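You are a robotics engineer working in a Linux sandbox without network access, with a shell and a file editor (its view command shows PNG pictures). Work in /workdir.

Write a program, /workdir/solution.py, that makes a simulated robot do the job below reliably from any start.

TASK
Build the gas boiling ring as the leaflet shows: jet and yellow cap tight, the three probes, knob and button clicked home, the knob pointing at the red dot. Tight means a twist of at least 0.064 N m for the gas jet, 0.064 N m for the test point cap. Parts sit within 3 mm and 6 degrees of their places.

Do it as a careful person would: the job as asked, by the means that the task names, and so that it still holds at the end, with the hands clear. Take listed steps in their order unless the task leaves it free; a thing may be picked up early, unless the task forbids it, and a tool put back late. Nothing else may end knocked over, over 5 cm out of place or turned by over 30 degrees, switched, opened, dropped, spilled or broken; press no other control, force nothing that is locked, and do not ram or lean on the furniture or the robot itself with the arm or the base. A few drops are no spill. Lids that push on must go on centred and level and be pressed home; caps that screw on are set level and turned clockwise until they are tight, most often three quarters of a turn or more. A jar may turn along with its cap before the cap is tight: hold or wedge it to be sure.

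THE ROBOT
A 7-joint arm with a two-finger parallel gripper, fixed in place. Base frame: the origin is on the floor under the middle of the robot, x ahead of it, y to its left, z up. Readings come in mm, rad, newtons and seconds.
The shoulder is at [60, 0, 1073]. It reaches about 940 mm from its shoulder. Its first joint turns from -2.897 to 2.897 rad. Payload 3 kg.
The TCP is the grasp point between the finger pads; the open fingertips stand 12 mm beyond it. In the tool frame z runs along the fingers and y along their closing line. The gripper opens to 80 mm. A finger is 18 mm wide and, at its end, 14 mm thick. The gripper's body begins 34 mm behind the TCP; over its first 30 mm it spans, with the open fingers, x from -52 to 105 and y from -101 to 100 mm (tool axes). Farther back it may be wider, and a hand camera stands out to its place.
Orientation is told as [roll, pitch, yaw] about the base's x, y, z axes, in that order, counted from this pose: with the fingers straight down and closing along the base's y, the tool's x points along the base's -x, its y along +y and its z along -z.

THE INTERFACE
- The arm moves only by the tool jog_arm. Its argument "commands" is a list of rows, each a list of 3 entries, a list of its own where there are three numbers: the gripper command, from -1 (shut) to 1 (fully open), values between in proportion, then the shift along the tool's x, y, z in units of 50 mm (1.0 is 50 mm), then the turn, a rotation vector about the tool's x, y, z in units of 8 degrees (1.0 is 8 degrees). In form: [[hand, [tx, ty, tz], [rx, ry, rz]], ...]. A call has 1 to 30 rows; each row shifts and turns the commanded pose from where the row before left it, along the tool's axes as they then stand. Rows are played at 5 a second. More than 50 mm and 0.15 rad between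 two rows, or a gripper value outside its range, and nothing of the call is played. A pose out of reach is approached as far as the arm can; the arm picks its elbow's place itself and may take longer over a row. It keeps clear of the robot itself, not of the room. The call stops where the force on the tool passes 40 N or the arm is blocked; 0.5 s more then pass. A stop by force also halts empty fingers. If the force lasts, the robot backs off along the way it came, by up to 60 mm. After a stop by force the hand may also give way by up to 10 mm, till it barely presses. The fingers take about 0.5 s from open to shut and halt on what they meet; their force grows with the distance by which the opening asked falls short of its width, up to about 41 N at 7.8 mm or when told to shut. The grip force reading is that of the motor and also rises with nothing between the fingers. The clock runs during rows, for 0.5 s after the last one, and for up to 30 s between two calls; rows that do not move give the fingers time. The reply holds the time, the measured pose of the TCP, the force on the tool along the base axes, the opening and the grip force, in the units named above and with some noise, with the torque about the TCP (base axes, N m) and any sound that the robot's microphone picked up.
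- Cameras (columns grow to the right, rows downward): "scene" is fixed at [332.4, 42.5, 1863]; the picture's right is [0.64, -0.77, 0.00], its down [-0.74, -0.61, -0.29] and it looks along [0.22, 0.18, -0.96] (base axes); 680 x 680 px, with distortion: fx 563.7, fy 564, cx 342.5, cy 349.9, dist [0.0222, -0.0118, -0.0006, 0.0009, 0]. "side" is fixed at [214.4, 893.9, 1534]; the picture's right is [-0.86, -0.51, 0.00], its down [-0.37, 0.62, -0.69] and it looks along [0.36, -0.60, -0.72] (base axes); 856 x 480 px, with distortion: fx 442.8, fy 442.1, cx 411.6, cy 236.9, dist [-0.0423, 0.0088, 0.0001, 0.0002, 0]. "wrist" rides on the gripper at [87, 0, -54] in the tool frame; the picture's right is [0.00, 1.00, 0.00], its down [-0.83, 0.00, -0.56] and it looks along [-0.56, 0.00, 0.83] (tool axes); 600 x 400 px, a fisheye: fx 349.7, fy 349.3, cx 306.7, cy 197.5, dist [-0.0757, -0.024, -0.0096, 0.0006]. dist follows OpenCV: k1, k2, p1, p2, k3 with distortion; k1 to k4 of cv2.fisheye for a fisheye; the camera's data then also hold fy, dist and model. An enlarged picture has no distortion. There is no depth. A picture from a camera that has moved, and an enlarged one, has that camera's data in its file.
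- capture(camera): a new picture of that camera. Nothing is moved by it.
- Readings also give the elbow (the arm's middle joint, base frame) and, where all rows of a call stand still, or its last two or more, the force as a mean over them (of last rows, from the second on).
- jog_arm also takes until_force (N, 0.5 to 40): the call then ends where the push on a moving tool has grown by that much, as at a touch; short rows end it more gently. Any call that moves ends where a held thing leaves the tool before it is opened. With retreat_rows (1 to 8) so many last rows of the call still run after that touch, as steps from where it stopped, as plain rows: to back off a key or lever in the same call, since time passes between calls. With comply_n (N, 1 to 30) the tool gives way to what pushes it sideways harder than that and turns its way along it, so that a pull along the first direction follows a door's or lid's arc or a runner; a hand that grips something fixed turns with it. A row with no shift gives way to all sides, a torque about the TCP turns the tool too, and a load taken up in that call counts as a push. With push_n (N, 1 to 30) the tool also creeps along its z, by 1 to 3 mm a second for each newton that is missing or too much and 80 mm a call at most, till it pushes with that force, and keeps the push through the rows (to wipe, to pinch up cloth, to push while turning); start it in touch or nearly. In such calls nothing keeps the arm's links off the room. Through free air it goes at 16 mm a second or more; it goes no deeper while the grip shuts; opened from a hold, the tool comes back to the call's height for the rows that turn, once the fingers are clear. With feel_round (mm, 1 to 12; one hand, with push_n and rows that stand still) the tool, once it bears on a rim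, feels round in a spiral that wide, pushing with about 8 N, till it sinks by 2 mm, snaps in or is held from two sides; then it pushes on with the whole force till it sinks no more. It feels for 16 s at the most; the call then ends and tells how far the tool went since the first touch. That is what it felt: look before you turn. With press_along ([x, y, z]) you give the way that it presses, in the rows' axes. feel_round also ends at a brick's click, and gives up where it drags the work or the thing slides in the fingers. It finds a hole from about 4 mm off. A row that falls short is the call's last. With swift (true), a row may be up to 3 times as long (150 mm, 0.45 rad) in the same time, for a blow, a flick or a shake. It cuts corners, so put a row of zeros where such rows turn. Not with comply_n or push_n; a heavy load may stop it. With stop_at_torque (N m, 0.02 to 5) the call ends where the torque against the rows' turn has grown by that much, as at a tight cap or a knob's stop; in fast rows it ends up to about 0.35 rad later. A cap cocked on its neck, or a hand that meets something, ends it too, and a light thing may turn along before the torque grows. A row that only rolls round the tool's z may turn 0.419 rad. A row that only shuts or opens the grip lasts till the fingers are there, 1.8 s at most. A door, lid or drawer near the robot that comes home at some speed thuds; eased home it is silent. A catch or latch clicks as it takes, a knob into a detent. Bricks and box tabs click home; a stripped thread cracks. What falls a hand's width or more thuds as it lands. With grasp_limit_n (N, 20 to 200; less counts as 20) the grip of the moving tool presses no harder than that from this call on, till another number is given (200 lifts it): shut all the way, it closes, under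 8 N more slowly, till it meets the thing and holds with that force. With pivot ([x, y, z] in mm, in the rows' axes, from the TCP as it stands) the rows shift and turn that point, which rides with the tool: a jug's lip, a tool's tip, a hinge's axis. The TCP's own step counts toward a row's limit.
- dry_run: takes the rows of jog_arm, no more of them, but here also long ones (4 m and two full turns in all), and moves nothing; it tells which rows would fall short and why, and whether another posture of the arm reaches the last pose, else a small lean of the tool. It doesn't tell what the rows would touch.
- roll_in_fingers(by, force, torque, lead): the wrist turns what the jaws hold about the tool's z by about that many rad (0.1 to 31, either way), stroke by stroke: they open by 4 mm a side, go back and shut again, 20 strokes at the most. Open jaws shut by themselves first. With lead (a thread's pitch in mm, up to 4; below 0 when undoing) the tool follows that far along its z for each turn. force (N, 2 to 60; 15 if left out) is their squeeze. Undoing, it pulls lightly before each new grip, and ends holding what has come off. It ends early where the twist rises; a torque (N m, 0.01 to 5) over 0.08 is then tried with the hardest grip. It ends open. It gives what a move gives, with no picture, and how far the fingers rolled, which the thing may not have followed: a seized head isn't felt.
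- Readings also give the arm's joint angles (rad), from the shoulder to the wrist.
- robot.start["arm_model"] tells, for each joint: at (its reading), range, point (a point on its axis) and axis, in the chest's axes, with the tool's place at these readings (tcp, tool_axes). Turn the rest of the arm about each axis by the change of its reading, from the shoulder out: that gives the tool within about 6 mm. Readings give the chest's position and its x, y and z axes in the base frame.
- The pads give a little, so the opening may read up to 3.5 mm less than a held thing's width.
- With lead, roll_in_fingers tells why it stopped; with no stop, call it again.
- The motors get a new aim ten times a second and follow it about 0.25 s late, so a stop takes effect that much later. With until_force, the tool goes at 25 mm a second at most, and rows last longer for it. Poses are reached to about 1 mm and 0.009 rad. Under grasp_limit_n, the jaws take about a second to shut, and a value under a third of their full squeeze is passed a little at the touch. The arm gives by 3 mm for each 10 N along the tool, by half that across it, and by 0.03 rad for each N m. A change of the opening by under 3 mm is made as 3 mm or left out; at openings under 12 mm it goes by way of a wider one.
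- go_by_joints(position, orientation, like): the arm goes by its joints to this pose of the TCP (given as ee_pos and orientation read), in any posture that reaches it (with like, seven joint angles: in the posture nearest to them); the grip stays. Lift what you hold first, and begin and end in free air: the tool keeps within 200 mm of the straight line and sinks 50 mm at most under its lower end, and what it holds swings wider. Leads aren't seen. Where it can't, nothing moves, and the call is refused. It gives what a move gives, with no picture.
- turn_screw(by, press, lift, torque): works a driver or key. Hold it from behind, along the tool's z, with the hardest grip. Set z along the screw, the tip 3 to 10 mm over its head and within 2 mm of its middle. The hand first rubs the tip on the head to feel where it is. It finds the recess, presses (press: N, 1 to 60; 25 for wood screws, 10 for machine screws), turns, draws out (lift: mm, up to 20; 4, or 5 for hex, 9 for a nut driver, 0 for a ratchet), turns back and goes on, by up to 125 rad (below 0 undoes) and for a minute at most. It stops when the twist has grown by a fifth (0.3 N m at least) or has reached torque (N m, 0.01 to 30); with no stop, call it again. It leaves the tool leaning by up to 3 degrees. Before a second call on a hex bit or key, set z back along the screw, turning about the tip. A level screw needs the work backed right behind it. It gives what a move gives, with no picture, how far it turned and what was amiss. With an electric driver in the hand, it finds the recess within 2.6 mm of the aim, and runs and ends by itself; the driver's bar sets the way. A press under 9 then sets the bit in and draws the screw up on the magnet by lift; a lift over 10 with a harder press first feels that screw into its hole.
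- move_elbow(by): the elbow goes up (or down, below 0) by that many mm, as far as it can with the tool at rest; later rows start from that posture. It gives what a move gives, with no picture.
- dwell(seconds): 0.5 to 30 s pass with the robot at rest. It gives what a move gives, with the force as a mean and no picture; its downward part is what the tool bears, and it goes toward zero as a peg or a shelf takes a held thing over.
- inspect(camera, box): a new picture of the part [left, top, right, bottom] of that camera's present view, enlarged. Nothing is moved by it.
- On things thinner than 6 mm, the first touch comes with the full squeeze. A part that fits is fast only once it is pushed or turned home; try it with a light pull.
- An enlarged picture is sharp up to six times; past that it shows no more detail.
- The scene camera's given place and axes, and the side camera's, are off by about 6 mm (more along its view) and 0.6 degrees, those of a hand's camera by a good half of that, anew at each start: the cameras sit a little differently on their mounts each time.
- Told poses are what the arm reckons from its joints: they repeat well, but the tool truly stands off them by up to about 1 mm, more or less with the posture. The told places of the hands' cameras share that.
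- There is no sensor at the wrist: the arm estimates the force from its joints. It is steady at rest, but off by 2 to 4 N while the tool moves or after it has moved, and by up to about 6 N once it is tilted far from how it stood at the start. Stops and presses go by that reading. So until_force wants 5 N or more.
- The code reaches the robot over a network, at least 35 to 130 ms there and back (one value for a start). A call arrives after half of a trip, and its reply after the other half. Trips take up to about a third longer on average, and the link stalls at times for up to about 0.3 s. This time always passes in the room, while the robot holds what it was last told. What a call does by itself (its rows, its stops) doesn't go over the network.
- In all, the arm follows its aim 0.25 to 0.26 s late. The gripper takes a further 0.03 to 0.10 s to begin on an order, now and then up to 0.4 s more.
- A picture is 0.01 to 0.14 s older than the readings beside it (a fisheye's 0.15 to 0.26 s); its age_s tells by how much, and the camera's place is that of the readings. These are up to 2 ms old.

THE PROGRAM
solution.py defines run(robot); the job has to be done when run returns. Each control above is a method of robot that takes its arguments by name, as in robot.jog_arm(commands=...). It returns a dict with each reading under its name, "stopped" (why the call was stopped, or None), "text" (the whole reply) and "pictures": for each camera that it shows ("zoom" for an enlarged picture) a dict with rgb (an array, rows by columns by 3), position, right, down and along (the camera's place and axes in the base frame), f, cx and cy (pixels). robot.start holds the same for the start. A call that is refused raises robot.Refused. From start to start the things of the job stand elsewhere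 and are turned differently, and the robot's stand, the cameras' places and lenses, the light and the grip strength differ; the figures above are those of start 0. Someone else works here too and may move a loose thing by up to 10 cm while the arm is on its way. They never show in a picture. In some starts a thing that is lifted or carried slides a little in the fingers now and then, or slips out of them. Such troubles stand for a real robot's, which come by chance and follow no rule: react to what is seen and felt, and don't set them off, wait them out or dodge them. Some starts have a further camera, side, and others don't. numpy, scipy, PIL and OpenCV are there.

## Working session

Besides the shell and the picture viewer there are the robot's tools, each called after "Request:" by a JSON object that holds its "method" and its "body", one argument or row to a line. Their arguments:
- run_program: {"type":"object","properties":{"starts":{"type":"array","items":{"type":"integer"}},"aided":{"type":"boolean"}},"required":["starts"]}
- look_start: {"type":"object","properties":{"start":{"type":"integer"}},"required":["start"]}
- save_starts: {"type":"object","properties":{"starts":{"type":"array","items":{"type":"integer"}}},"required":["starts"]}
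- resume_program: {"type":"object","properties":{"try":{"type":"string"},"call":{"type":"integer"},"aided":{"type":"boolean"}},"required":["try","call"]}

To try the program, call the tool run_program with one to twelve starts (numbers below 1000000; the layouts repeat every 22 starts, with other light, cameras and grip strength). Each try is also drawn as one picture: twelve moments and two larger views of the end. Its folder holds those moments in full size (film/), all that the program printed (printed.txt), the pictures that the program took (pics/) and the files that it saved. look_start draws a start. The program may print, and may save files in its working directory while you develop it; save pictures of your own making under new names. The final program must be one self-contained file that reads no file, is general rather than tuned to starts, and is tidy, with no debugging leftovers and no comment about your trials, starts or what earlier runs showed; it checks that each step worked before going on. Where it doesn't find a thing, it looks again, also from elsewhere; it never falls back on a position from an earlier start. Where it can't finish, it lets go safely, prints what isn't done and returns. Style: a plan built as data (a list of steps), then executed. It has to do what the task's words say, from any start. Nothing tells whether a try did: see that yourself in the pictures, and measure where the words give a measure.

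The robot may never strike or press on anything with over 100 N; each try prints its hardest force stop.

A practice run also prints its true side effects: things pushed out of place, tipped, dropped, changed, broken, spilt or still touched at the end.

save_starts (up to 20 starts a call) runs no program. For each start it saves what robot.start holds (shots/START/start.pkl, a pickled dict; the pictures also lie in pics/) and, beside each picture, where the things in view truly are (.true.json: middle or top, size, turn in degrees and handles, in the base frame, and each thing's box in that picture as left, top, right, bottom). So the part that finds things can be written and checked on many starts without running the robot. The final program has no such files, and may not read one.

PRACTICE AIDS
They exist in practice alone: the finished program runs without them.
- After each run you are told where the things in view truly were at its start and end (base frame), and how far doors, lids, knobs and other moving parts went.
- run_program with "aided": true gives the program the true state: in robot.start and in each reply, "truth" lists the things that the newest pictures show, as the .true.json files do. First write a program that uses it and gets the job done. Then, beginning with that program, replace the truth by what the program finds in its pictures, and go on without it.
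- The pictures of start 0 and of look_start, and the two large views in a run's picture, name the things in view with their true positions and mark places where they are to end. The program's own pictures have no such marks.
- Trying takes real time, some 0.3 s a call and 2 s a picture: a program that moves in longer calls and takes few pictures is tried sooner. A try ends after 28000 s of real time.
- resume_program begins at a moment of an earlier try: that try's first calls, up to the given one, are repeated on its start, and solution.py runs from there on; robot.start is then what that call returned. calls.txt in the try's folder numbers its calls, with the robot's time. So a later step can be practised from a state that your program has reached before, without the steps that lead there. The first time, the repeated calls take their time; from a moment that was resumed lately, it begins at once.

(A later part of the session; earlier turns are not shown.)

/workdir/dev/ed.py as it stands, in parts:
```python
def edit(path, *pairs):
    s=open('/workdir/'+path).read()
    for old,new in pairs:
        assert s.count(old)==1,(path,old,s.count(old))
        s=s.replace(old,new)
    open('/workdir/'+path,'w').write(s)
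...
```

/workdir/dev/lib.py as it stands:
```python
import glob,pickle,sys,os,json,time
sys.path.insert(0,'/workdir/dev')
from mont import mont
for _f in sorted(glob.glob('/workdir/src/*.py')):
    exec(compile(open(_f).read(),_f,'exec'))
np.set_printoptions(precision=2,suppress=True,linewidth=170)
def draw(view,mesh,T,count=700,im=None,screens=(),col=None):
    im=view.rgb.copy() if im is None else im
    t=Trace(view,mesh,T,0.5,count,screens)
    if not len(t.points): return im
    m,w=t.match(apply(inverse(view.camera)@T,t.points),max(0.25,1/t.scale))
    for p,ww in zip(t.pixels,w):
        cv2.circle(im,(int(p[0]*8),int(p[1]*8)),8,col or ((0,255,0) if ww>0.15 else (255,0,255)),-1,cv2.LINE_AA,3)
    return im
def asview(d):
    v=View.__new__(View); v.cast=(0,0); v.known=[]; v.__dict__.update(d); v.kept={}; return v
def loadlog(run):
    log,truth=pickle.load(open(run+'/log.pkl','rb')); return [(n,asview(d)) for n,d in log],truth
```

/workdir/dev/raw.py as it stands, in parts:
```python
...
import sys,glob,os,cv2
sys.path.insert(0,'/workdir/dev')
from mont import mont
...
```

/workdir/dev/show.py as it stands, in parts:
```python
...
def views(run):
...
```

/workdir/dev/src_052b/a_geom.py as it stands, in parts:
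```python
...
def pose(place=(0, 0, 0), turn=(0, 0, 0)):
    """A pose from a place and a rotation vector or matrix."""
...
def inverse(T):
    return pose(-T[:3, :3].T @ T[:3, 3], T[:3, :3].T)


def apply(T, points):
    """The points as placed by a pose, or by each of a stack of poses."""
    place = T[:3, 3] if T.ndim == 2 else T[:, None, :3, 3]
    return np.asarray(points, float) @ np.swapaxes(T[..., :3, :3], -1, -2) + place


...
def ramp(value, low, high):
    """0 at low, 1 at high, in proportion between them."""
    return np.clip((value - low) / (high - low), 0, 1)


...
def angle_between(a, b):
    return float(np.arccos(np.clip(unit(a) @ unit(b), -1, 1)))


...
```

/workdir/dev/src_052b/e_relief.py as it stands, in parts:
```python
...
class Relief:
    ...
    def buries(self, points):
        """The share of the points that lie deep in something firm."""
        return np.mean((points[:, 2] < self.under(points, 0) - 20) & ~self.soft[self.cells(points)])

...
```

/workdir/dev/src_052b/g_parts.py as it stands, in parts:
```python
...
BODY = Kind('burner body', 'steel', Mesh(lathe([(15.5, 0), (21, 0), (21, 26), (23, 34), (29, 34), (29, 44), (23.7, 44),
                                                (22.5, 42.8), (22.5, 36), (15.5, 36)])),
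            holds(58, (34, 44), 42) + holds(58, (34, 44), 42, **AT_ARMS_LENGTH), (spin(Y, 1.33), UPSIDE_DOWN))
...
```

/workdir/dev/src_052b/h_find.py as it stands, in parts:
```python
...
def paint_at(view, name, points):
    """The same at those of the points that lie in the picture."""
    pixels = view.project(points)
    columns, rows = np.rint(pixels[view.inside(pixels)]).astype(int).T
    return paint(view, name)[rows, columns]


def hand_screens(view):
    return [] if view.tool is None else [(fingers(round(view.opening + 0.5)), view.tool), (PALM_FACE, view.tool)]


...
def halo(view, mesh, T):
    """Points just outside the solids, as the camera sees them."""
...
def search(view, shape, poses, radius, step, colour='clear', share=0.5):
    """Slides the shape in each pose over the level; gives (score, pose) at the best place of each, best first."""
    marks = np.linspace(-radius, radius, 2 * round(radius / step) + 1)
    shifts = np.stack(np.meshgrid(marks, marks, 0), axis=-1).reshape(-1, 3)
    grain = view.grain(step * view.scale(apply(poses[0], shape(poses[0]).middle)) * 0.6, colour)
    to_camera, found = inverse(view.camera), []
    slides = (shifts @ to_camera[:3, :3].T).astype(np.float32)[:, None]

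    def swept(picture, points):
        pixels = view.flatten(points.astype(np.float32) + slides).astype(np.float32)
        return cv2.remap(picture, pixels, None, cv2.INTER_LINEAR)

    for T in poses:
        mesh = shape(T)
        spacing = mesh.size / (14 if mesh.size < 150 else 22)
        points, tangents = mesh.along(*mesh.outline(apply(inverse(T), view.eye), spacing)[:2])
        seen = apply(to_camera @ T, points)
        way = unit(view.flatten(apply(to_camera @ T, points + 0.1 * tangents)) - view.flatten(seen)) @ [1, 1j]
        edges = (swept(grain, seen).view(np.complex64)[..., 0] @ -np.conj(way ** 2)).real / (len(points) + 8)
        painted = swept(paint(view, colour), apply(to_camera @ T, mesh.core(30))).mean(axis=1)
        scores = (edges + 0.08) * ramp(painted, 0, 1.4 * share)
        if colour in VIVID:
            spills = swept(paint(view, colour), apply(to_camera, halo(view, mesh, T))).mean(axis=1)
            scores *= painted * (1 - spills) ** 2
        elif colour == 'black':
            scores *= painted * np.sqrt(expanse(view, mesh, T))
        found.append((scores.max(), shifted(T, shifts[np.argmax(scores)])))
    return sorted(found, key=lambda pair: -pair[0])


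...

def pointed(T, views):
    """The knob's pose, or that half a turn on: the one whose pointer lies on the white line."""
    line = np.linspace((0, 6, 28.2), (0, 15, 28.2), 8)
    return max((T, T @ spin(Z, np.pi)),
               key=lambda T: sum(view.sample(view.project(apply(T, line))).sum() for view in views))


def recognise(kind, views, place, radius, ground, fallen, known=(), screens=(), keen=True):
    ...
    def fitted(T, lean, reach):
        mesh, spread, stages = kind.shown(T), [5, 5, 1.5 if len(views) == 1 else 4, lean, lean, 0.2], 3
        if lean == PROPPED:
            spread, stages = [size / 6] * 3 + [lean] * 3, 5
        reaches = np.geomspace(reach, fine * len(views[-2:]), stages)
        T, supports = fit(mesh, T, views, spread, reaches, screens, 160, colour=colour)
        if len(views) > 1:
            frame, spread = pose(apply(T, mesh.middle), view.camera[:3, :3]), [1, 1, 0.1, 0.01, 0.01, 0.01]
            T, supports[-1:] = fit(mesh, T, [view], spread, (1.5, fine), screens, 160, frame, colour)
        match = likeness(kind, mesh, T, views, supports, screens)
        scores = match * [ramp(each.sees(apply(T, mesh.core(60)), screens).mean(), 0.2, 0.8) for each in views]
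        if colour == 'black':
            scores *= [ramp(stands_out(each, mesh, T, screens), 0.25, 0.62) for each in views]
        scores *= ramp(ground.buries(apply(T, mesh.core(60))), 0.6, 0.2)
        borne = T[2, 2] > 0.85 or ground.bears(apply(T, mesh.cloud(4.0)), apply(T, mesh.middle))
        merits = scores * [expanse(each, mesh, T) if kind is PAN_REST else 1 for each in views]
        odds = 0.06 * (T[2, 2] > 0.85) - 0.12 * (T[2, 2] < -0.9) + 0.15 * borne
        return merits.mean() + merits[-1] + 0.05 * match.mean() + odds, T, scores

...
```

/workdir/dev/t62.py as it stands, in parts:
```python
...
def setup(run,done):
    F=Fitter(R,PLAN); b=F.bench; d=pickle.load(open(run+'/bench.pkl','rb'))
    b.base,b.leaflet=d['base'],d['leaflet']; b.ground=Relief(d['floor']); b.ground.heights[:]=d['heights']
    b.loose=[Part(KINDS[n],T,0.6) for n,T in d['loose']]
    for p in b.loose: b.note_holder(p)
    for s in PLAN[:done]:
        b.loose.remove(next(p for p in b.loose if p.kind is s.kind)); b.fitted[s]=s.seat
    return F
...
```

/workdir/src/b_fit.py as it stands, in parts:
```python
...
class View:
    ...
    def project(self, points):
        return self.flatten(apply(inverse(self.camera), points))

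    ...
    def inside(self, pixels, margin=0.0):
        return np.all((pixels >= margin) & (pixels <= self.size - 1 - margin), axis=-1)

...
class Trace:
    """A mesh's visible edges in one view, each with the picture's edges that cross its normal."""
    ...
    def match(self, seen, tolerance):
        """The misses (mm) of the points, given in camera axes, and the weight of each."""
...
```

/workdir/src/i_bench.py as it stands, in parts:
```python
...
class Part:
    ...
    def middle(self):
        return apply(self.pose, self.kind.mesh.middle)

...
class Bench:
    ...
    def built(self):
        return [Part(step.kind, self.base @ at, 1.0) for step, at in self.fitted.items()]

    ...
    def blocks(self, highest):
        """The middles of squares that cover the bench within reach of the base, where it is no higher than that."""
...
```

```bash
cd /workdir && sed -n 1,216p src/g_parts.py
```

```text
# ---------------------------------------------------------------- the parts and the ways to hold them

STANCES = np.array([spin(Z, yaw) @ spin(Y, lean) @ spin(X, cant) @ DOWN for yaw in circle(24)
                    for lean in np.radians([0, -15, 15, -25, 25, -35, 35, -45, 45])
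                    for cant in (0, -0.25, 0.25, -0.48, 0.48)])


@dataclass(eq=False)
class Hold:
    """The tool's pose in a part's frame, the part's width there, how poor a hold it is, and the jaws' spare room.

    A makeshift hold has an entry of its own: the fingers come down askew, and turn the part as they shut."""
    at: np.ndarray
    width: float
    cost: float
    gap: float = 16
    entry: np.ndarray = None

    @property
    def opening(self):
        return min(self.width + self.gap, 80)

    def tools(self, part):
        """Where the tool may go to take the part."""
        return part.pose @ (part.kind.spins @ self.at if self.entry is None else self.entry[None])

    def spares(self, mesh):
        """Whether the open hand keeps clear of the part itself."""
        x, y, z = apply(inverse(self.at), mesh.cloud(4.0)).T
        return z.min() > -32 and not np.any((np.abs(x) < 12.5) & (np.abs(y) > self.opening / 2 - 3) & (z < 13.5))


def holds(width, band, best, turns=(0,), aside=0.0, offsets=(0,), leans=(0, 15, 25, 35, 45, 55), cost=0.0,
          above=-np.inf):
    """The holds across a band of a part's height, with the hand leaning about the jaws' closing line."""
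    found = []
    line = np.linspace(*band, 41)[:, None] * Z
    for lean, offset, height in itertools.product(np.unique([leans, np.negative(leans)]), offsets,
                                                  np.arange(best - 9, best + 10, 1.5)):
        at = pose((offset, 0, height)) @ spin(Y, np.radians(lean)) @ DOWN
        x, _, z = apply(inverse(at), line).T
        touch = np.mean((np.abs(x) < 8.5) & (z > -5.5) & (z < 11)) * (band[1] - band[0])
        if touch >= 3 and apply(at, fingers(0).corners)[:, 2].min() > above:
            poor = (cost + 6 / touch + (lean / 30) ** 2 + 0.02 * abs(lean)
                    + 0.15 * abs(offset) + 0.08 * abs(height - best))
            found += [Hold(spot(0, aside, 0, turn) @ at, width, poor) for turn in turns]
    return found


def pinch(kind, turns, point, faces, within):
    """For the tool so turned in a part's frame, with a point of the part at those places within the pads: its poses
    as it comes, its poses once the part has turned one of the faces to the pads, the part's widths, and that turn."""
    cloud, closing = kind.mesh.cloud(2.5) - point, turns[:, :3, 1]
    cloud = cloud[np.linalg.norm(cloud, axis=1) < 45].astype(np.float32)
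    x, y, z = (np.float32(turns[:, :3, axis]) @ cloud.T + np.float32(within[:, [axis]]) for axis in range(3))
    met = (np.abs(x) < 9.5) & (np.abs(z) < 11.7)
    low, high = np.min(y, axis=1, where=met, initial=0), np.max(y, axis=1, where=met, initial=0)
    lines = faces[np.argmax(closing @ faces.T, axis=1)]
    skews = np.arccos(np.clip(dot(lines, closing), -1, 1))
    entries, ats = turns.copy(), turns.copy()
    squaring = Rotation.from_rotvec(unit(np.cross(closing, lines)) * skews[:, None])
    ats[:, :3, :3] = squaring.as_matrix() @ turns[:, :3, :3]
    middles = point + closing * (low + high)[:, None] / 2
    for tools in (entries, ats):
        tools[:, :3, 3] = middles - np.einsum('nij,nj->ni', tools[:, :3, :3], within)
    return entries, ats, 4 * np.ceil((high - low) / 4), skews


@functools.lru_cache(4)
def makeshift(kind, *turn):
    """Batches of holds from any side on a part that lies so turned; they serve to move it out of a tight place."""
    lie, alone, found = pose(turn=turn), Relief(-200), []
    alone.add(kind.mesh, lie)
    down = unit(STANCES[:, 2, :3] * [-1, 0, -1])
    tips = np.max(down @ fingers(0).corners.T, axis=1)
    for (point, faces), depth in itertools.product(kind.pinches, (9, 4.8, 2.5)):
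        within = down * (tips - depth)[:, None]
        entries, ats, widths, skews = pinch(kind, inverse(lie) @ STANCES, point, faces, within)
        costs = (16 + 6 * skews + 4 * (1 + STANCES[:, 2, 2]) + 8 * STANCES[:, 2, 1] ** 2 + 6 / depth
                 + 0.04 * np.linalg.norm(point - kind.mesh.middle))
        sound = (widths < 70) & (skews < np.where(widths > 44, 0.3, 1.1)) & (np.abs(within[:, 0]) < 7.6)
        for gap, width in itertools.product((14, 7), np.unique(widths[sound])):
            which = np.flatnonzero(sound & (widths == width))
            found += [Hold(ats[index], width, costs[index] + 28 / gap, gap, entries[index])
                      for index in which[alone.hand_room(lie @ entries[which], width + gap, 2, 3) > 0]]
    return batched(found, 200)


def batched(holds, size):
    """The holds in batches of one width and opening each, the best first."""
    batches = []
    for _, group in itertools.groupby(sorted(holds, key=lambda hold: (hold.width, hold.gap, hold.cost)),
                                      lambda hold: (hold.width, hold.gap)):
        group = list(group)
        batches += [tuple(group[first:first + size]) for first in range(0, len(group), size)]
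    return sorted(batches, key=lambda batch: batch[0].cost)


@dataclass(eq=False)
class Kind:
    """A sort of part: z is its axis, and its foot is at z = 0."""
    name: str
    paint: str
    mesh: Mesh
    holds: list
    falls: tuple
    order: int = 0
    holder: Mesh = None
    stub: Mesh = None
    share: float = 0.5
    prone_holds: list = ()
    pinches: list = ()

    def __post_init__(self):
        self.batches, self.prone_batches = batched(self.holds, 12), batched(self.prone_holds, 48)
        self.least = max(0.96 * min(hold.width for hold in self.holds) - 3.7, 1)
        self.twists = [spin(Z, angle / self.order) for angle in circle(3)] if self.order > 1 else [np.eye(4)]
        self.spins = np.array([spin(Z, angle) for angle in circle(self.order or 24)])
        height, foot = self.mesh.corners[:, 2].max(), self.mesh.corners[self.mesh.corners[:, 2] < 0.1, 0].max()
        self.tipping = np.arctan2(foot, self.mesh.core(200)[:, 2].mean())
        faces = np.array([level(angle) for angle in circle(48)] + [Z, -Z] * (not self.holder))
        self.pinches = self.pinches or [(share * height * Z, faces) for share in (0.15, 0.3, 0.45, 0.6, 0.8)]

    def colour(self, height):
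        """The paint to know it by at that height; white does not stand out over the base's steel."""
        return 'steel' if self.paint == 'white' and height > BENCH_HEIGHT + 50 else self.paint

    def shown(self, T):
        """What is to be seen of it on the bench, where it stands in a holder if it needs one."""
        return self.stub if self.holder and T[2, 2] > 0.9 else self.mesh

    def squared(self, T):
        """The same pose of a round part, turned about its axis so that its y lies level."""
        return T if self.order else T @ spin(Z, heading(T[2, :2]))

    @functools.cache
    def lies(self, fallen, flat=True):
        """The ways it may be turned as it rests on the bench, on its foot or otherwise."""
        if fallen:
            ways = circle(0 if flat else 6 if self.order == 1 else 2) + np.pi / 2
            tilts = [np.eye(4)] + [spin(level(way), angle) for way in ways for angle in (0.3, 0.6)]
            return [spin(Z, yaw) @ tilt @ fall for fall in self.falls for tilt in tilts
                    for yaw in circle(1 if (tilt @ fall)[2, 2] < -0.99 and not self.order else 24)]
        tilts = [np.eye(4)] + [spin(level(way), 0.3) for way in circle(0 if flat else 6)]
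        return [tilt @ spin(Z, yaw / (self.order or 1)) for tilt in tilts
                for yaw in circle(24 // self.order if self.order else 1)]


def bored(radius, height, bevel):
    return lathe([(0, 10), (4.3, 10), (4.3, 1), (5.3, 0), (radius, 0), (radius, height - bevel),
                  (radius - bevel, height), (0, height)], 24)


def probe(name, paint, tip):
    sleeve = [(6, 11.6), (6, 38), (4, 41), *tip]
    return Kind(name, paint, Mesh(lathe([(0, 0), (4.5, 0), (4.5, 11.6), *sleeve], 16)),
                holds(12, (12, 38), 33, leans=(0, 15, 30, 45)) + holds(12, (12, 38), 28, **LYING), (ON_SIDE,),
                holder=PROBE_HOLDER, stub=Mesh(lathe([(0, 11.6), *sleeve], 16)), share=0.3)


def pan_rest(foot):
    return Mesh(block((-7, 7), (-7, 7), (foot, 80.5)),
                prism([(-73.9, 72), (-7, 58.9), (-7, 80.6), (-70.8, 80.6), (-73.9, 78.7)], -6, 6, spin(X, np.pi / 2)))


def prone_holds(mesh):
    """The holds on a pan rest that lies on its side: across its post, and across the depth of its arm."""
    arm, across = pose((0, 0, 73), -np.pi / 2 * Y) @ spin(Z, np.pi / 2), (np.pi / 2, -np.pi / 2)
    flat = dict(offsets=(-9.5, -7.5, 7.5, 9.5), leans=(65, 90), cost=3.0)
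    found = holds(14, (10, 58), 38, across, **LYING) + holds(14, (0, 58), 18, across, **flat)
    found += [Hold(arm @ hold.at, hold.width, hold.cost + abs(hold.at[2, 3] - 40) / 20)
              for best in (34, 52) for hold in holds(14, (25, 72), best, BOTH_WAYS, **flat)]
    return [hold for hold in found if hold.spares(mesh)]


ON_SIDE, UPSIDE_DOWN = spin(Y, np.pi / 2), spin(Y, np.pi)
LYING = dict(offsets=(-10, -8.5, -7, -5.5, -4, 4, 5.5, 7, 8.5, 10), leans=(*range(30, 66, 5), 90), cost=1.0)
AT_ARMS_LENGTH = dict(offsets=(-11, -8, -4, 4, 8, 11), leans=(42, 50), cost=2.0)
BOTH_WAYS = (0, np.pi)

YELLOW_CAP = Kind('test point cap', 'yellow', Mesh(bored(9, 15, 1)),
                  holds(18, (0, 14), 15) + holds(18, (0, 14), 12, **LYING), (ON_SIDE, UPSIDE_DOWN))
JET = Kind('gas jet', 'brass',
           Mesh(lathe([(0, 10), (4.3, 10), (4.3, 1), (5.3, 0), (8.5, 0), (8.5, 16), (4, 20), (0, 20)], 6)),
           holds(16, (0, 16), 14) + holds(16, (0, 16), 12, **LYING), (ON_SIDE,), 6)
IGNITER = probe('igniter', 'white', [(1, 41), (1, 53), (0, 53)])
THERMOCOUPLE = probe('thermocouple', 'copper', [(2.6, 41), (2.6, 50), (1.2, 56), (0, 56)])
PILOT = probe('pilot burner', 'blue', [(6, 47.1), (6, 50), (0, 50)])
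SPILL_RING = Kind('spill ring', 'black', Mesh(lathe([(60.8, 0), (86.7, 0), (86.7, 17.6), (82, 17.6), (82, 2.8),
                                                     (64.75, 2.8), (64.75, 6.2), (60.8, 6.2)], 48)),
                  holds(4.2, (3, 17.6), 19.5, BOTH_WAYS, aside=84.3, leans=(0, 15, 30), above=7.4), (UPSIDE_DOWN,))
BODY = Kind('burner body', 'steel', Mesh(lathe([(15.5, 0), (21, 0), (21, 26), (23, 34), (29, 34), (29, 44), (23.7, 44),
                                                (22.5, 42.8), (22.5, 36), (15.5, 36)])),
            holds(58, (34, 44), 42) + holds(58, (34, 44), 42, **AT_ARMS_LENGTH), (spin(Y, 1.33), UPSIDE_DOWN))
FLAME_RING = Kind('flame ring', 'brass',
                  Mesh(lathe([(16, 0), (21, 0), (21, 7), (29, 7), (29, 19), (17, 19), (16, 18)])),
                  holds(58, (7, 19), 19.5) + holds(58, (7, 19), 19.5, **AT_ARMS_LENGTH), (UPSIDE_DOWN,))
BURNER_CAP = Kind('burner cap', 'black',
                  Mesh(lathe([(0, 0), (15, 0), (15, 5.7), (29, 5.7), (29, 13.2), (18, 15.5), (0, 16)])),
                  holds(58, (5.7, 13.2), 16.5), (UPSIDE_DOWN,))
PAN_REST = Kind('pan rest', 'black', pan_rest(0), holds(14, (30, 80.5), 73, BOTH_WAYS),
                (spin(X, np.pi / 2), spin(X, -np.pi / 2), spin(Y, -0.82)), 1, REST_HOLDER, pan_rest(22),
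                prone_holds=prone_holds(pan_rest(0)),
                pinches=[(height * Z, np.array([X, -X, Y, -Y])) for height in range(5, 78, 12)]
                + [(73 * Z - along * X, np.array([Z, -Z, Y, -Y])) for along in range(20, 70, 12)])
BEZEL = Kind('knob bezel', 'red', Mesh(lathe([(12.5, 0), (28, 0), (28, 6), (26, 8), (12.5, 8)])),
             holds(56, (0, 6), 12.8), (UPSIDE_DOWN,))
KNOB = Kind('gas knob', 'black', Mesh(bored(20, 13, 2), block((-5, 5), (-18.6, 18.6), (13, 28.2)),
                                      block((-1.6, 1.6), (3.9, 17.1), (28, 28.3))),
            holds(10, (13, 28.2), 26, (np.pi / 2, -np.pi / 2), above=14)
            + holds(40, (0, 11), 14, circle(12), leans=(0, 20), cost=1.5),
            (spin(Y, 2.25), spin(Y, -2.25), UPSIDE_DOWN), 1)
BUTTON = Kind('spark button', 'red', Mesh(bored(9, 16, 2)),
              holds(18, (0, 14), 15) + holds(18, (0, 14), 12, **LYING), (ON_SIDE, UPSIDE_DOWN))
```

```bash
cd /workdir && cat > dev/t70.py <<'EOF'
from show import *
def measures(v,T):
    mesh=BODY.mesh
    t=Trace(v,mesh,T,1,160,hand_screens(v))
    w=t.match(apply(inverse(v.camera)@T,t.points),max(0.5,1/t.scale))[1]
    rim=ramp(w,0.05,0.25)[t.rim].mean() if t.rim.any() else 0
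    spill=paint_at(v,'steel',halo(v,mesh,T)).sum()/24
    bench=paint_at(v,'bench',halo(v,mesh,T)).sum()/24
    # by sectors of the outline's direction
    ang=np.arctan2(*t.normals.T)%np.pi
    e=ramp(w,0.05,0.25); M=(t.normals*e[:,None]).T@t.normals/max(len(e),1)
    return f'all {w.mean():.2f} rim {rim:.2f} ({t.rim.sum()}/{len(w)}) spill {spill:.2f} bench {bench:.2f} eig {np.linalg.eigvalsh(M)}'
for run in sys.argv[1:]:
    for n,tag,v,solids in views(run):
        for name,T in solids:
            if name=='burner body' and tag in('refine','tile','seat') and v.inside(v.project(apply(T,BODY.mesh.middle))):
                print(run[5:],n,tag,apply(T,BODY.mesh.middle).round(),f'{np.degrees(angle_between(T[:3,2],Z)):.0f}',measures(v,T))
EOF
cd /workdir && PYTHONPATH=dev:$PYTHONPATH python dev/t70.py runs/054_start98 $(grep -l "burner body True .* tilt \(68\|112\)" runs/0*/trace.txt | grep -v 054_start98 | xargs -n1 dirname) runs/054_start9[23]
```

```text
054_start98 16 tile [500. 774. 761.] 0 all 0.36 rim 0.68 (125/254) spill 0.44 bench 0.66 eig [0.27 0.44]
054_start98 18 tile [500. 774. 761.] 0 all 0.51 rim 0.76 (107/217) spill 0.51 bench 0.63 eig [0.32 0.47]
054_start98 268 refine [498. 773. 763.] 0 all 0.72 rim 0.95 (117/278) spill 0.27 bench 0.87 eig [0.45 0.47]
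054_start98 271 refine [497. 774. 762.] 0 all 0.69 rim 1.00 (99/286) spill 0.18 bench 0.93 eig [0.48 0.49]
054_start98 286 refine [519. 732. 761.] 0 all 0.01 rim 0.01 (101/285) spill 0.20 bench 0.84 eig [0.01 0.01]
054_start98 288 tile [555. 848. 774.] 112 all 0.46 rim 0.43 (97/131) spill 0.59 bench 0.50 eig [0.03 0.54]
054_start98 288 tile [770. 847. 774.] 112 all 0.47 rim 0.46 (85/117) spill 0.45 bench 0.79 eig [0.03 0.57]
054_start98 288 tile [699. 847. 774.] 112 all 0.23 rim 0.33 (77/77) spill 0.57 bench 0.73 eig [0.07 0.26]
054_start98 291 refine [555. 846. 775.] 116 all 0.19 rim 0.25 (82/82) spill 0.58 bench 0.51 eig [0.02 0.23]
054_start98 298 refine [556. 846. 775.] 117 all 0.19 rim 0.26 (82/82) spill 0.59 bench 0.50 eig [0.01 0.24]
054_start98 305 refine [578. 846. 775.] 117 all 0.19 rim 0.27 (80/80) spill 0.60 bench 0.48 eig [0.02 0.25]
054_start98 312 refine [593. 823. 775.] 132 all 0.22 rim 0.07 (73/109) spill 0.60 bench 0.42 eig [0.   0.38]
054_start98 318 refine [580. 840. 770.] 45 all 0.32 rim 0.41 (92/149) spill 0.65 bench 0.30 eig [0.01 0.38]
054_start98 324 refine [564. 864. 768.] 90 all 0.38 rim 0.39 (122/164) spill 0.61 bench 0.26 eig [0.04 0.48]
054_start98 331 refine [547. 871. 770.] 90 all 0.35 rim 0.34 (121/165) spill 0.69 bench 0.19 eig [0.03 0.43]
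054_start98 339 refine [540. 885. 770.] 90 all 0.30 rim 0.36 (96/169) spill 0.72 bench 0.24 eig [0.03 0.36]
054_start98 342 refine [540. 885. 770.] 90 all 0.02 rim 0.07 (82/123) spill 0.68 bench 0.58 eig [0.03 0.04]
054_start98 345 tile [473. 747. 765.] 78 all 0.51 rim 0.91 (104/208) spill 0.32 bench 0.85 eig [0.28 0.51]
054_start98 345 tile [596. 838. 775.] 129 all 0.15 rim 0.24 (86/86) spill 0.71 bench 0.33 eig [0.   0.24]
054_start98 345 tile [408. 838. 775.] 129 all 0.06 rim 0.23 (84/84) spill 0.67 bench 0.33 eig [0.   0.23]
054_start98 347 refine [473. 747. 765.] 78 all 0.52 rim 0.89 (113/229) spill 0.18 bench 0.79 eig [0.32 0.54]
054_start98 349 refine [596. 836. 775.] 133 all 0.46 rim 0.39 (107/145) spill 0.69 bench 0.33 eig [0.   0.55]
054_start98 351 refine [408. 838. 775.] 130 all 0.18 rim 0.27 (83/83) spill 0.50 bench 0.41 eig [0.01 0.25]
054_start98 353 refine [472. 746. 764.] 78 all 0.51 rim 0.88 (113/230) spill 0.20 bench 0.81 eig [0.32 0.55]
054_start98 356 refine [473. 747. 765.] 77 all 0.60 rim 0.96 (108/208) spill 0.29 bench 0.84 eig [0.28 0.65]
054_start98 379 seat [576. 229. 832.] 0 all 0.62 rim 0.90 (111/233) spill 0.54 bench 0.12 eig [0.34 0.6 ]
040_start16 25 tile [-103.  738.  770.] 1 all 0.40 rim 0.69 (130/266) spill 0.30 bench 0.88 eig [0.32 0.44]
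040_start16 27 tile [-103.  738.  770.] 1 all 0.47 rim 0.75 (115/234) spill 0.29 bench 0.91 eig [0.34 0.45]
040_start16 251 refine [-103.  736.  771.] 0 all 0.63 rim 0.90 (128/269) spill 0.23 bench 0.84 eig [0.38 0.55]
040_start16 254 refine [-105.  736.  770.] 1 all 0.56 rim 0.85 (124/267) spill 0.21 bench 0.93 eig [0.38 0.51]
040_start16 277 seat [354. 559. 833.] 0 all 0.66 rim 0.87 (125/264) spill 0.70 bench 0.04 eig [0.36 0.53]
040_start16 321 seat [354. 560. 834.] 1 all 0.13 rim 0.25 (118/280) spill 0.62 bench 0.01 eig [0.1  0.13]
040_start16 325 seat [354. 559. 834.] 1 all 0.11 rim 0.30 (118/275) spill 0.47 bench 0.00 eig [0.07 0.14]
040_start16 485 refine [354. 559. 834.] 1 all 0.11 rim 0.23 (119/277) spill 0.55 bench 0.00 eig [0.09 0.14]
040_start16 487 tile [346. 662. 837.] 75 all 0.22 rim 0.27 (90/162) spill 0.77 bench 0.21 eig [0.03 0.27]
040_start16 489 refine [365. 681. 841.] 98 all 0.45 rim 0.46 (97/132) spill 0.81 bench 0.31 eig [0.08 0.49]
040_start16 491 refine [363. 682. 841.] 96 all 0.46 rim 0.41 (95/131) spill 1.00 bench 0.02 eig [0.02 0.55]
040_start16 497 refine [362. 682. 841.] 96 all 0.45 rim 0.42 (95/131) spill 1.00 bench 0.02 eig [0.03 0.55]
040_start16 504 refine [362. 682. 841.] 95 all 0.22 rim 0.30 (77/77) spill 1.00 bench 0.01 eig [0.06 0.23]
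040_start16 510 refine [362. 682. 841.] 96 all 0.22 rim 0.29 (77/77) spill 0.99 bench 0.03 eig [0.06 0.23]
040_start16 516 refine [377. 673. 837.] 78 all 0.21 rim 0.29 (105/142) spill 0.72 bench 0.23 eig [0.01 0.37]
040_start16 534 refine [375. 691. 770.] 62 all 0.27 rim 0.38 (107/162) spill 0.75 bench 0.27 eig [0.03 0.48]
040_start16 540 refine [366. 673. 842.] 41 all 0.19 rim 0.29 (88/88) spill 0.88 bench 0.14 eig [0.01 0.28]
040_start16 543 refine [372. 688. 856.] 63 all 0.48 rim 0.42 (99/135) spill 0.61 bench 0.22 eig [0.02 0.56]
040_start16 546 refine [372. 688. 856.] 63 all 0.02 rim 0.01 (105/208) spill 0.46 bench 0.54 eig [0.01 0.03]
040_start16 548 refine [353. 680. 829.] 77 all 0.41 rim 0.37 (105/142) spill 0.79 bench 0.30 eig [0.03 0.47]
040_start16 554 refine [353. 680. 829.] 77 all 0.04 rim 0.13 (70/105) spill 0.53 bench 0.54 eig [0.02 0.07]
040_start16 556 tile [376. 661. 837.] 76 all 0.23 rim 0.36 (88/140) spill 0.53 bench 0.35 eig [0.05 0.33]
040_start16 558 refine [376. 661. 837.] 76 all 0.13 rim 0.31 (82/138) spill 0.43 bench 0.42 eig [0.04 0.23]
040_start16 560 tile [-45. 550. 766.] 76 all 0.01 rim 0.04 (108/206) spill 0.93 bench 0.13 eig [0.   0.02]
040_start16 560 tile [171. 519. 846.] 103 all 0.53 rim 0.62 (58/97) spill 0.55 bench 0.34 eig [0.15 0.58]
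040_start16 567 tile [502. 563. 841.] 90 all 0.07 rim 0.01 (16/39) spill 0.20 bench 0.00 eig [0.01 0.17]
040_start16 569 tile [-45. 550. 766.] 76 all 0.52 rim 0.45 (100/136) spill 0.56 bench 0.55 eig [0.02 0.57]
040_start16 569 tile [171. 519. 846.] 103 all 0.02 rim 0.08 (72/141) spill 0.57 bench 0.24 eig [0.01 0.05]
040_start16 569 tile [502. 563. 841.] 90 all 0.46 rim 0.58 (50/94) spill 0.58 bench 0.00 eig [0.04 0.54]
040_start16 571 refine [-45. 550. 766.] 76 all 0.04 rim 0.05 (66/97) spill 0.14 bench 0.68 eig [0.02 0.09]
040_start16 573 refine [177. 496. 846.] 103 all 0.41 rim 0.36 (76/114) spill 0.64 bench 0.36 eig [0.11 0.44]
040_start16 575 refine [483. 568. 841.] 43 all 0.22 rim 0.26 (113/184) spill 0.85 bench 0.22 eig [0.03 0.37]
040_start16 577 refine [179. 485. 862.] 118 all 0.24 rim 0.32 (92/92) spill 0.95 bench 0.11 eig [0.12 0.2 ]
040_start16 583 refine [179. 485. 862.] 118 all 0.03 rim 0.13 (89/154) spill 0.66 bench 0.43 eig [0.01 0.07]
040_start16 585 tile [258. 610. 841.] 92 all 0.40 rim 0.31 (73/109) spill 0.70 bench 0.37 eig [0.01 0.53]
040_start16 585 tile [143. 588. 766.] 77 all 0.35 rim 0.46 (106/165) spill 0.46 bench 0.67 eig [0.06 0.53]
040_start16 585 tile [169. 622. 766.] 77 all 0.33 rim 0.40 (106/163) spill 0.52 bench 0.68 eig [0.03 0.52]
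040_start16 587 refine [250. 605. 858.] 97 all 0.45 rim 0.42 (107/145) spill 0.66 bench 0.36 eig [0.   0.57]
040_start16 589 refine [143. 588. 766.] 77 all 0.07 rim 0.16 (107/197) spill 0.45 bench 0.70 eig [0.   0.18]
040_start16 591 refine [147. 603. 787.] 89 all 0.27 rim 0.30 (80/142) spill 0.48 bench 0.77 eig [0.   0.37]
040_start16 593 refine [254. 610. 849.] 97 all 0.18 rim 0.23 (86/86) spill 0.63 bench 0.36 eig [0.01 0.23]
040_start16 596 refine [246. 618. 846.] 111 all 0.36 rim 0.43 (113/171) spill 0.54 bench 0.11 eig [0.   0.62]
040_start16 599 refine [241. 610. 833.] 179 all 0.54 rim 0.49 (98/134) spill 0.83 bench 0.02 eig [0.03 0.6 ]
040_start16 605 refine [241. 610. 833.] 179 all 0.00 rim 0.02 (113/206) spill 0.81 bench 0.34 eig [0.   0.01]
040_start16 607 tile [274. 606. 837.] 80 all 0.31 rim 0.41 (109/164) spill 0.79 bench 0.01 eig [0.02 0.49]
040_start16 609 refine [263. 591. 829.] 77 all 0.46 rim 0.43 (103/142) spill 0.69 bench 0.00 eig [0.04 0.54]
040_start16 611 refine [245. 568. 829.] 76 all 0.43 rim 0.40 (105/142) spill 0.83 bench 0.00 eig [0.   0.55]
040_start16 614 refine [237. 578. 838.] 76 all 0.15 rim 0.29 (79/117) spill 0.77 bench 0.00 eig [0.01 0.21]
040_start16 631 refine [216. 578. 766.] 74 all 0.33 rim 0.07 (63/95) spill 0.87 bench 0.21 eig [0.   0.38]
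040_start16 634 refine [210. 577. 846.] 74 all 0.56 rim 0.52 (63/92) spill 0.31 bench 0.22 eig [0.   0.67]
040_start16 638 refine [210. 577. 846.] 74 all 0.03 rim 0.11 (103/207) spill 0.63 bench 0.51 eig [0.01 0.06]
040_start16 641 refine [219. 579. 844.] 112 all 0.25 rim 0.34 (80/80) spill 0.58 bench 0.44 eig [0.02 0.32]
040_start16 647 refine [212. 578. 836.] 114 all 0.33 rim 0.18 (66/97) spill 0.56 bench 0.48 eig [0.03 0.41]
040_start16 653 refine [212. 577. 836.] 114 all 0.20 rim 0.28 (80/80) spill 0.56 bench 0.49 eig [0.04 0.24]
040_start16 659 refine [212. 577. 836.] 114 all 0.21 rim 0.29 (80/80) spill 0.56 bench 0.48 eig [0.04 0.25]
054_start97 16 tile [447. 751. 762.] 0 all 0.47 rim 0.71 (126/264) spill 0.34 bench 0.87 eig [0.33 0.46]
054_start97 18 tile [447. 751. 762.] 0 all 0.45 rim 0.74 (118/236) spill 0.25 bench 0.91 eig [0.33 0.47]
054_start97 338 refine [448. 751. 762.] 0 all 0.75 rim 0.98 (101/286) spill 0.44 bench 0.78 eig [0.48 0.48]
054_start97 341 refine [448. 751. 762.] 0 all 0.06 rim 0.12 (105/211) spill 0.27 bench 0.76 eig [0.03 0.12]
054_start97 343 refine [448. 751. 762.] 0 all 0.00 rim 0.01 (134/271) spill 0.46 bench 0.74 eig [0.   0.01]
054_start97 352 refine [448. 751. 762.] 0 all 0.01 rim 0.01 (101/285) spill 0.48 bench 0.72 eig [0.   0.02]
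054_start97 354 tile [496. 728. 762.] 0 all 0.49 rim 0.69 (132/269) spill 0.23 bench 0.98 eig [0.33 0.45]
054_start97 354 tile [316. 597. 769.] 94 all 0.31 rim 0.37 (55/55) spill 0.34 bench 0.29 eig [0.   0.36]
054_start97 354 tile [316. 649. 769.] 94 all 0.20 rim 0.27 (77/77) spill 0.67 bench 0.33 eig [0.01 0.26]
054_start97 356 refine [496. 728. 762.] 0 all 0.65 rim 0.92 (130/276) spill 0.30 bench 0.91 eig [0.4  0.54]
054_start97 358 refine [295. 602. 783.] 68 all 0.23 rim 0.31 (79/79) spill 0.42 bench 0.60 eig [0.05 0.25]
054_start97 360 refine [326. 646. 774.] 112 all 0.38 rim 0.38 (101/138) spill 0.67 bench 0.33 eig [0.   0.54]
054_start97 363 refine [496. 727. 762.] 0 all 0.67 rim 0.95 (129/277) spill 0.28 bench 0.90 eig [0.4  0.54]
054_start97 366 refine [496. 728. 762.] 0 all 0.69 rim 0.95 (103/209) spill 0.20 bench 0.89 eig [0.29 0.67]
054_start97 389 seat [503. 267. 832.] 0 all 0.64 rim 0.89 (109/229) spill 0.58 bench 0.00 eig [0.32 0.6 ]
054_start92 15 tile [524. 609. 767.] 14 all 0.40 rim 0.65 (129/266) spill 0.45 bench 0.80 eig [0.31 0.43]
054_start92 17 tile [524. 609. 767.] 14 all 0.48 rim 0.68 (89/176) spill 0.15 bench 0.67 eig [0.24 0.52]
054_start92 226 refine [524. 609. 767.] 13 all 0.62 rim 0.93 (125/281) spill 0.34 bench 0.81 eig [0.39 0.49]
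054_start92 229 refine [524. 609. 766.] 14 all 0.66 rim 0.95 (114/232) spill 0.19 bench 0.92 eig [0.34 0.61]
054_start92 252 seat [597. 145. 832.] 0 all 0.70 rim 0.92 (115/246) spill 0.59 bench 0.04 eig [0.35 0.61]
054_start93 16 tile [378. 669. 766.] 17 all 0.46 rim 0.79 (118/251) spill 0.36 bench 0.69 eig [0.33 0.49]
054_start93 18 tile [378. 669. 766.] 17 all 0.34 rim 0.63 (113/232) spill 0.31 bench 0.75 eig [0.28 0.41]
054_start93 254 refine [378. 669. 767.] 16 all 0.59 rim 0.91 (126/265) spill 0.30 bench 0.71 eig [0.37 0.56]
054_start93 257 refine [378. 670. 766.] 15 all 0.57 rim 0.94 (123/260) spill 0.38 bench 0.64 eig [0.36 0.57]
054_start93 279 seat [583. 292. 832.] 0 all 0.63 rim 0.85 (126/263) spill 0.73 bench 0.00 eig [0.35 0.52]
```

```bash
cd /workdir && rm -rf dev/src_054 && cp -r src dev/src_054 && cat > /tmp/e.py <<'EOF'
import sys; sys.path.insert(0,'/workdir/dev')
from ed import edit
edit('src/h_find.py',
("""        edges = (swept(grain, seen).view(np.complex64)[..., 0] @ -np.conj(way ** 2)).real / (len(points) + 8)
""","""        facings = swept(grain, seen).view(np.complex64)[..., 0] / (len(points) + 8)
        edges = (facings @ -np.conj(way ** 2)).real - np.abs(facings.sum(axis=1)) * (mesh is BODY.mesh)
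"""),
("""def pointed(T, views):""","""def all_round(view, mesh, T, screens):
    \"\"\"How well the picture bears out the solids' edges that run the worst way; one straight edge won't do.\"\"\"
    trace = Trace(view, mesh, T, 1, 160, [*screens, *hand_screens(view)])
    edge = ramp(trace.match(apply(inverse(view.camera) @ T, trace.points), max(0.5, 1 / trace.scale))[1], 0.05, 0.25)
    return np.linalg.eigvalsh(trace.normals.T * edge @ trace.normals)[0] / (len(edge) + 1)


def pointed(T, views):"""),
("""        scores *= ramp(ground.buries(""","""        if kind is BODY:
            scores *= [ramp(all_round(each, mesh, T, screens), 0.05, 0.22) for each in views]
        scores *= ramp(ground.buries("""))
EOF
python /tmp/e.py && cat > dev/t71.py <<'EOF'
from show import *
from t62 import setup
import t62
def check(run,calls,fallen,done):
    F=setup(run,done); b=F.bench; G=t62.__dict__
    V={}
    for n,tag,v,solids in views(run):
        if tag=='tile' and (n in calls if calls else n<30): V[n]=v
    old=[p for p in b.loose if p.kind.name=='burner body']; b.loose=[p for p in b.loose if p not in old]
    t=time.time()
    P=G['find_parts'](list(V.values())[:5],b.ground,b.blocks(90 if fallen else 30),[G['BODY']],b.loose+b.built(),fallen)
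    print(run[5:],list(V),f'{time.time()-t:.0f}s',[ (p.middle.round(),round(float(p.score),2),round(np.degrees(angle_between(p.pose[:3,2],Z)))) for p in P],'was',[p.middle.round() for p in old],flush=True)
check('runs/054_start98',[288],True,6)
check('runs/054_start98',[345],True,6)
check('runs/054_start97',[354],True,6)
for run in sorted(glob.glob('runs/05[124]_start*')):
    if os.path.exists(run+'/views.pkl'): check(run,[],False,0)
EOF
PYTHONPATH=dev:$PYTHONPATH python dev/t71.py
```

```text
054_start98 [288] 25s [(array([473., 746., 765.]), 0.27, 77)] was [array([500., 774., 761.])]
054_start98 [345] 33s [(array([473., 747., 765.]), 0.5, 78)] was [array([500., 774., 761.])]
054_start97 [354] 22s [(array([496., 728., 761.]), 0.47, 0)] was [array([447., 751., 762.])]
051_start74 [24, 26, 28] 2s [(array([-91., 807., 762.]), 0.51, 0)] was [array([-91., 807., 762.])]
051_start75 [16, 18, 20, 22, 24] 3s [(array([451., 752., 761.]), 0.5, 0)] was [array([451., 752., 760.])]
051_start76 [17, 19, 21, 24, 26] 3s [(array([499., 769., 761.]), 0.51, 0)] was [array([499., 769., 761.])]
051_start77 [17, 19, 22, 24, 27] 3s [(array([504., 724., 762.]), 0.47, 1)] was [array([504., 724., 762.])]
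051_start78 [22, 24, 27, 29] 3s [(array([ -3., 834., 770.]), 0.48, 1)] was [array([ -4., 833., 770.])]
051_start79 [16, 18, 20, 22, 24] 3s [(array([458., 706., 762.]), 0.48, 2)] was [array([458., 706., 762.])]
051_start80 [18, 21, 24, 27, 29] 3s [(array([450., 662., 770.]), 0.51, 2)] was [array([450., 662., 770.])]
051_start81 [16, 18, 21, 23, 25] 3s [(array([387., 731., 766.]), 0.52, 15)] was [array([387., 731., 766.])]
052_start82 [24, 26, 29] 3s [(array([-115.,  737.,  763.]), 0.36, 2)] was [array([-104.,  738.,  772.])]
052_start83 [18, 20, 23, 25, 27] 3s [(array([534., 654., 766.]), 0.47, 14)] was [array([534., 654., 766.])]
052_start85 [17, 19, 21, 23, 25] 3s [(array([543., 680., 766.]), 0.45, 18)] was [array([543., 679., 766.])]
052_start86 [16, 18, 21, 23, 25] 3s [(array([439., 599., 769.]), 0.43, 1)] was [array([439., 599., 769.])]
052_start87 [17, 19, 21, 23, 26] 3s [(array([366., 600., 766.]), 0.48, 14), (array([811., 289., 809.]), 0.33, 17)] was [array([366., 599., 766.])]
052_start88 [17, 19, 22, 24, 26] 3s [(array([468., 680., 767.]), 0.49, 15)] was [array([468., 680., 767.])]
052_start89 [16, 18, 21, 23, 25] 3s [(array([365., 633., 762.]), 0.47, 1)] was [array([364., 633., 762.])]
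052_start90 [20, 22, 25, 27] 3s [(array([780., 157., 767.]), 0.42, 14)] was [array([780., 157., 767.])]
052_start91 [17, 19, 21, 23, 25] 3s [(array([466., 709., 763.]), 0.46, 0)] was [array([466., 709., 763.])]
054_start92 [15, 17, 20, 23, 26] 3s [(array([524., 609., 767.]), 0.43, 14)] was [array([524., 609., 767.])]
054_start93 [16, 18, 20, 22, 24] 3s [(array([378., 669., 766.]), 0.44, 17)] was [array([378., 669., 766.])]
054_start94 [18, 20, 23, 25, 27] 3s [(array([376., 649., 763.]), 0.45, 2)] was [array([376., 649., 763.])]
054_start95 [18, 20, 23, 25, 27] 3s [(array([787., 163., 767.]), 0.43, 18)] was [array([787., 163., 767.])]
054_start96 [22, 24, 26, 28] 3s [(array([-92., 806., 762.]), 0.48, 0)] was [array([-92., 806., 762.])]
054_start97 [16, 18, 20, 22, 24] 3s [(array([447., 751., 761.]), 0.45, 0)] was [array([447., 751., 762.])]
054_start98 [16, 18, 21, 23, 25] 3s [(array([500., 774., 761.]), 0.49, 0)] was [array([500., 774., 761.])]
054_start99 [17, 19, 22, 24, 26] 3s [(array([507., 726., 761.]), 0.48, 0)] was [array([507., 726., 761.])]
```

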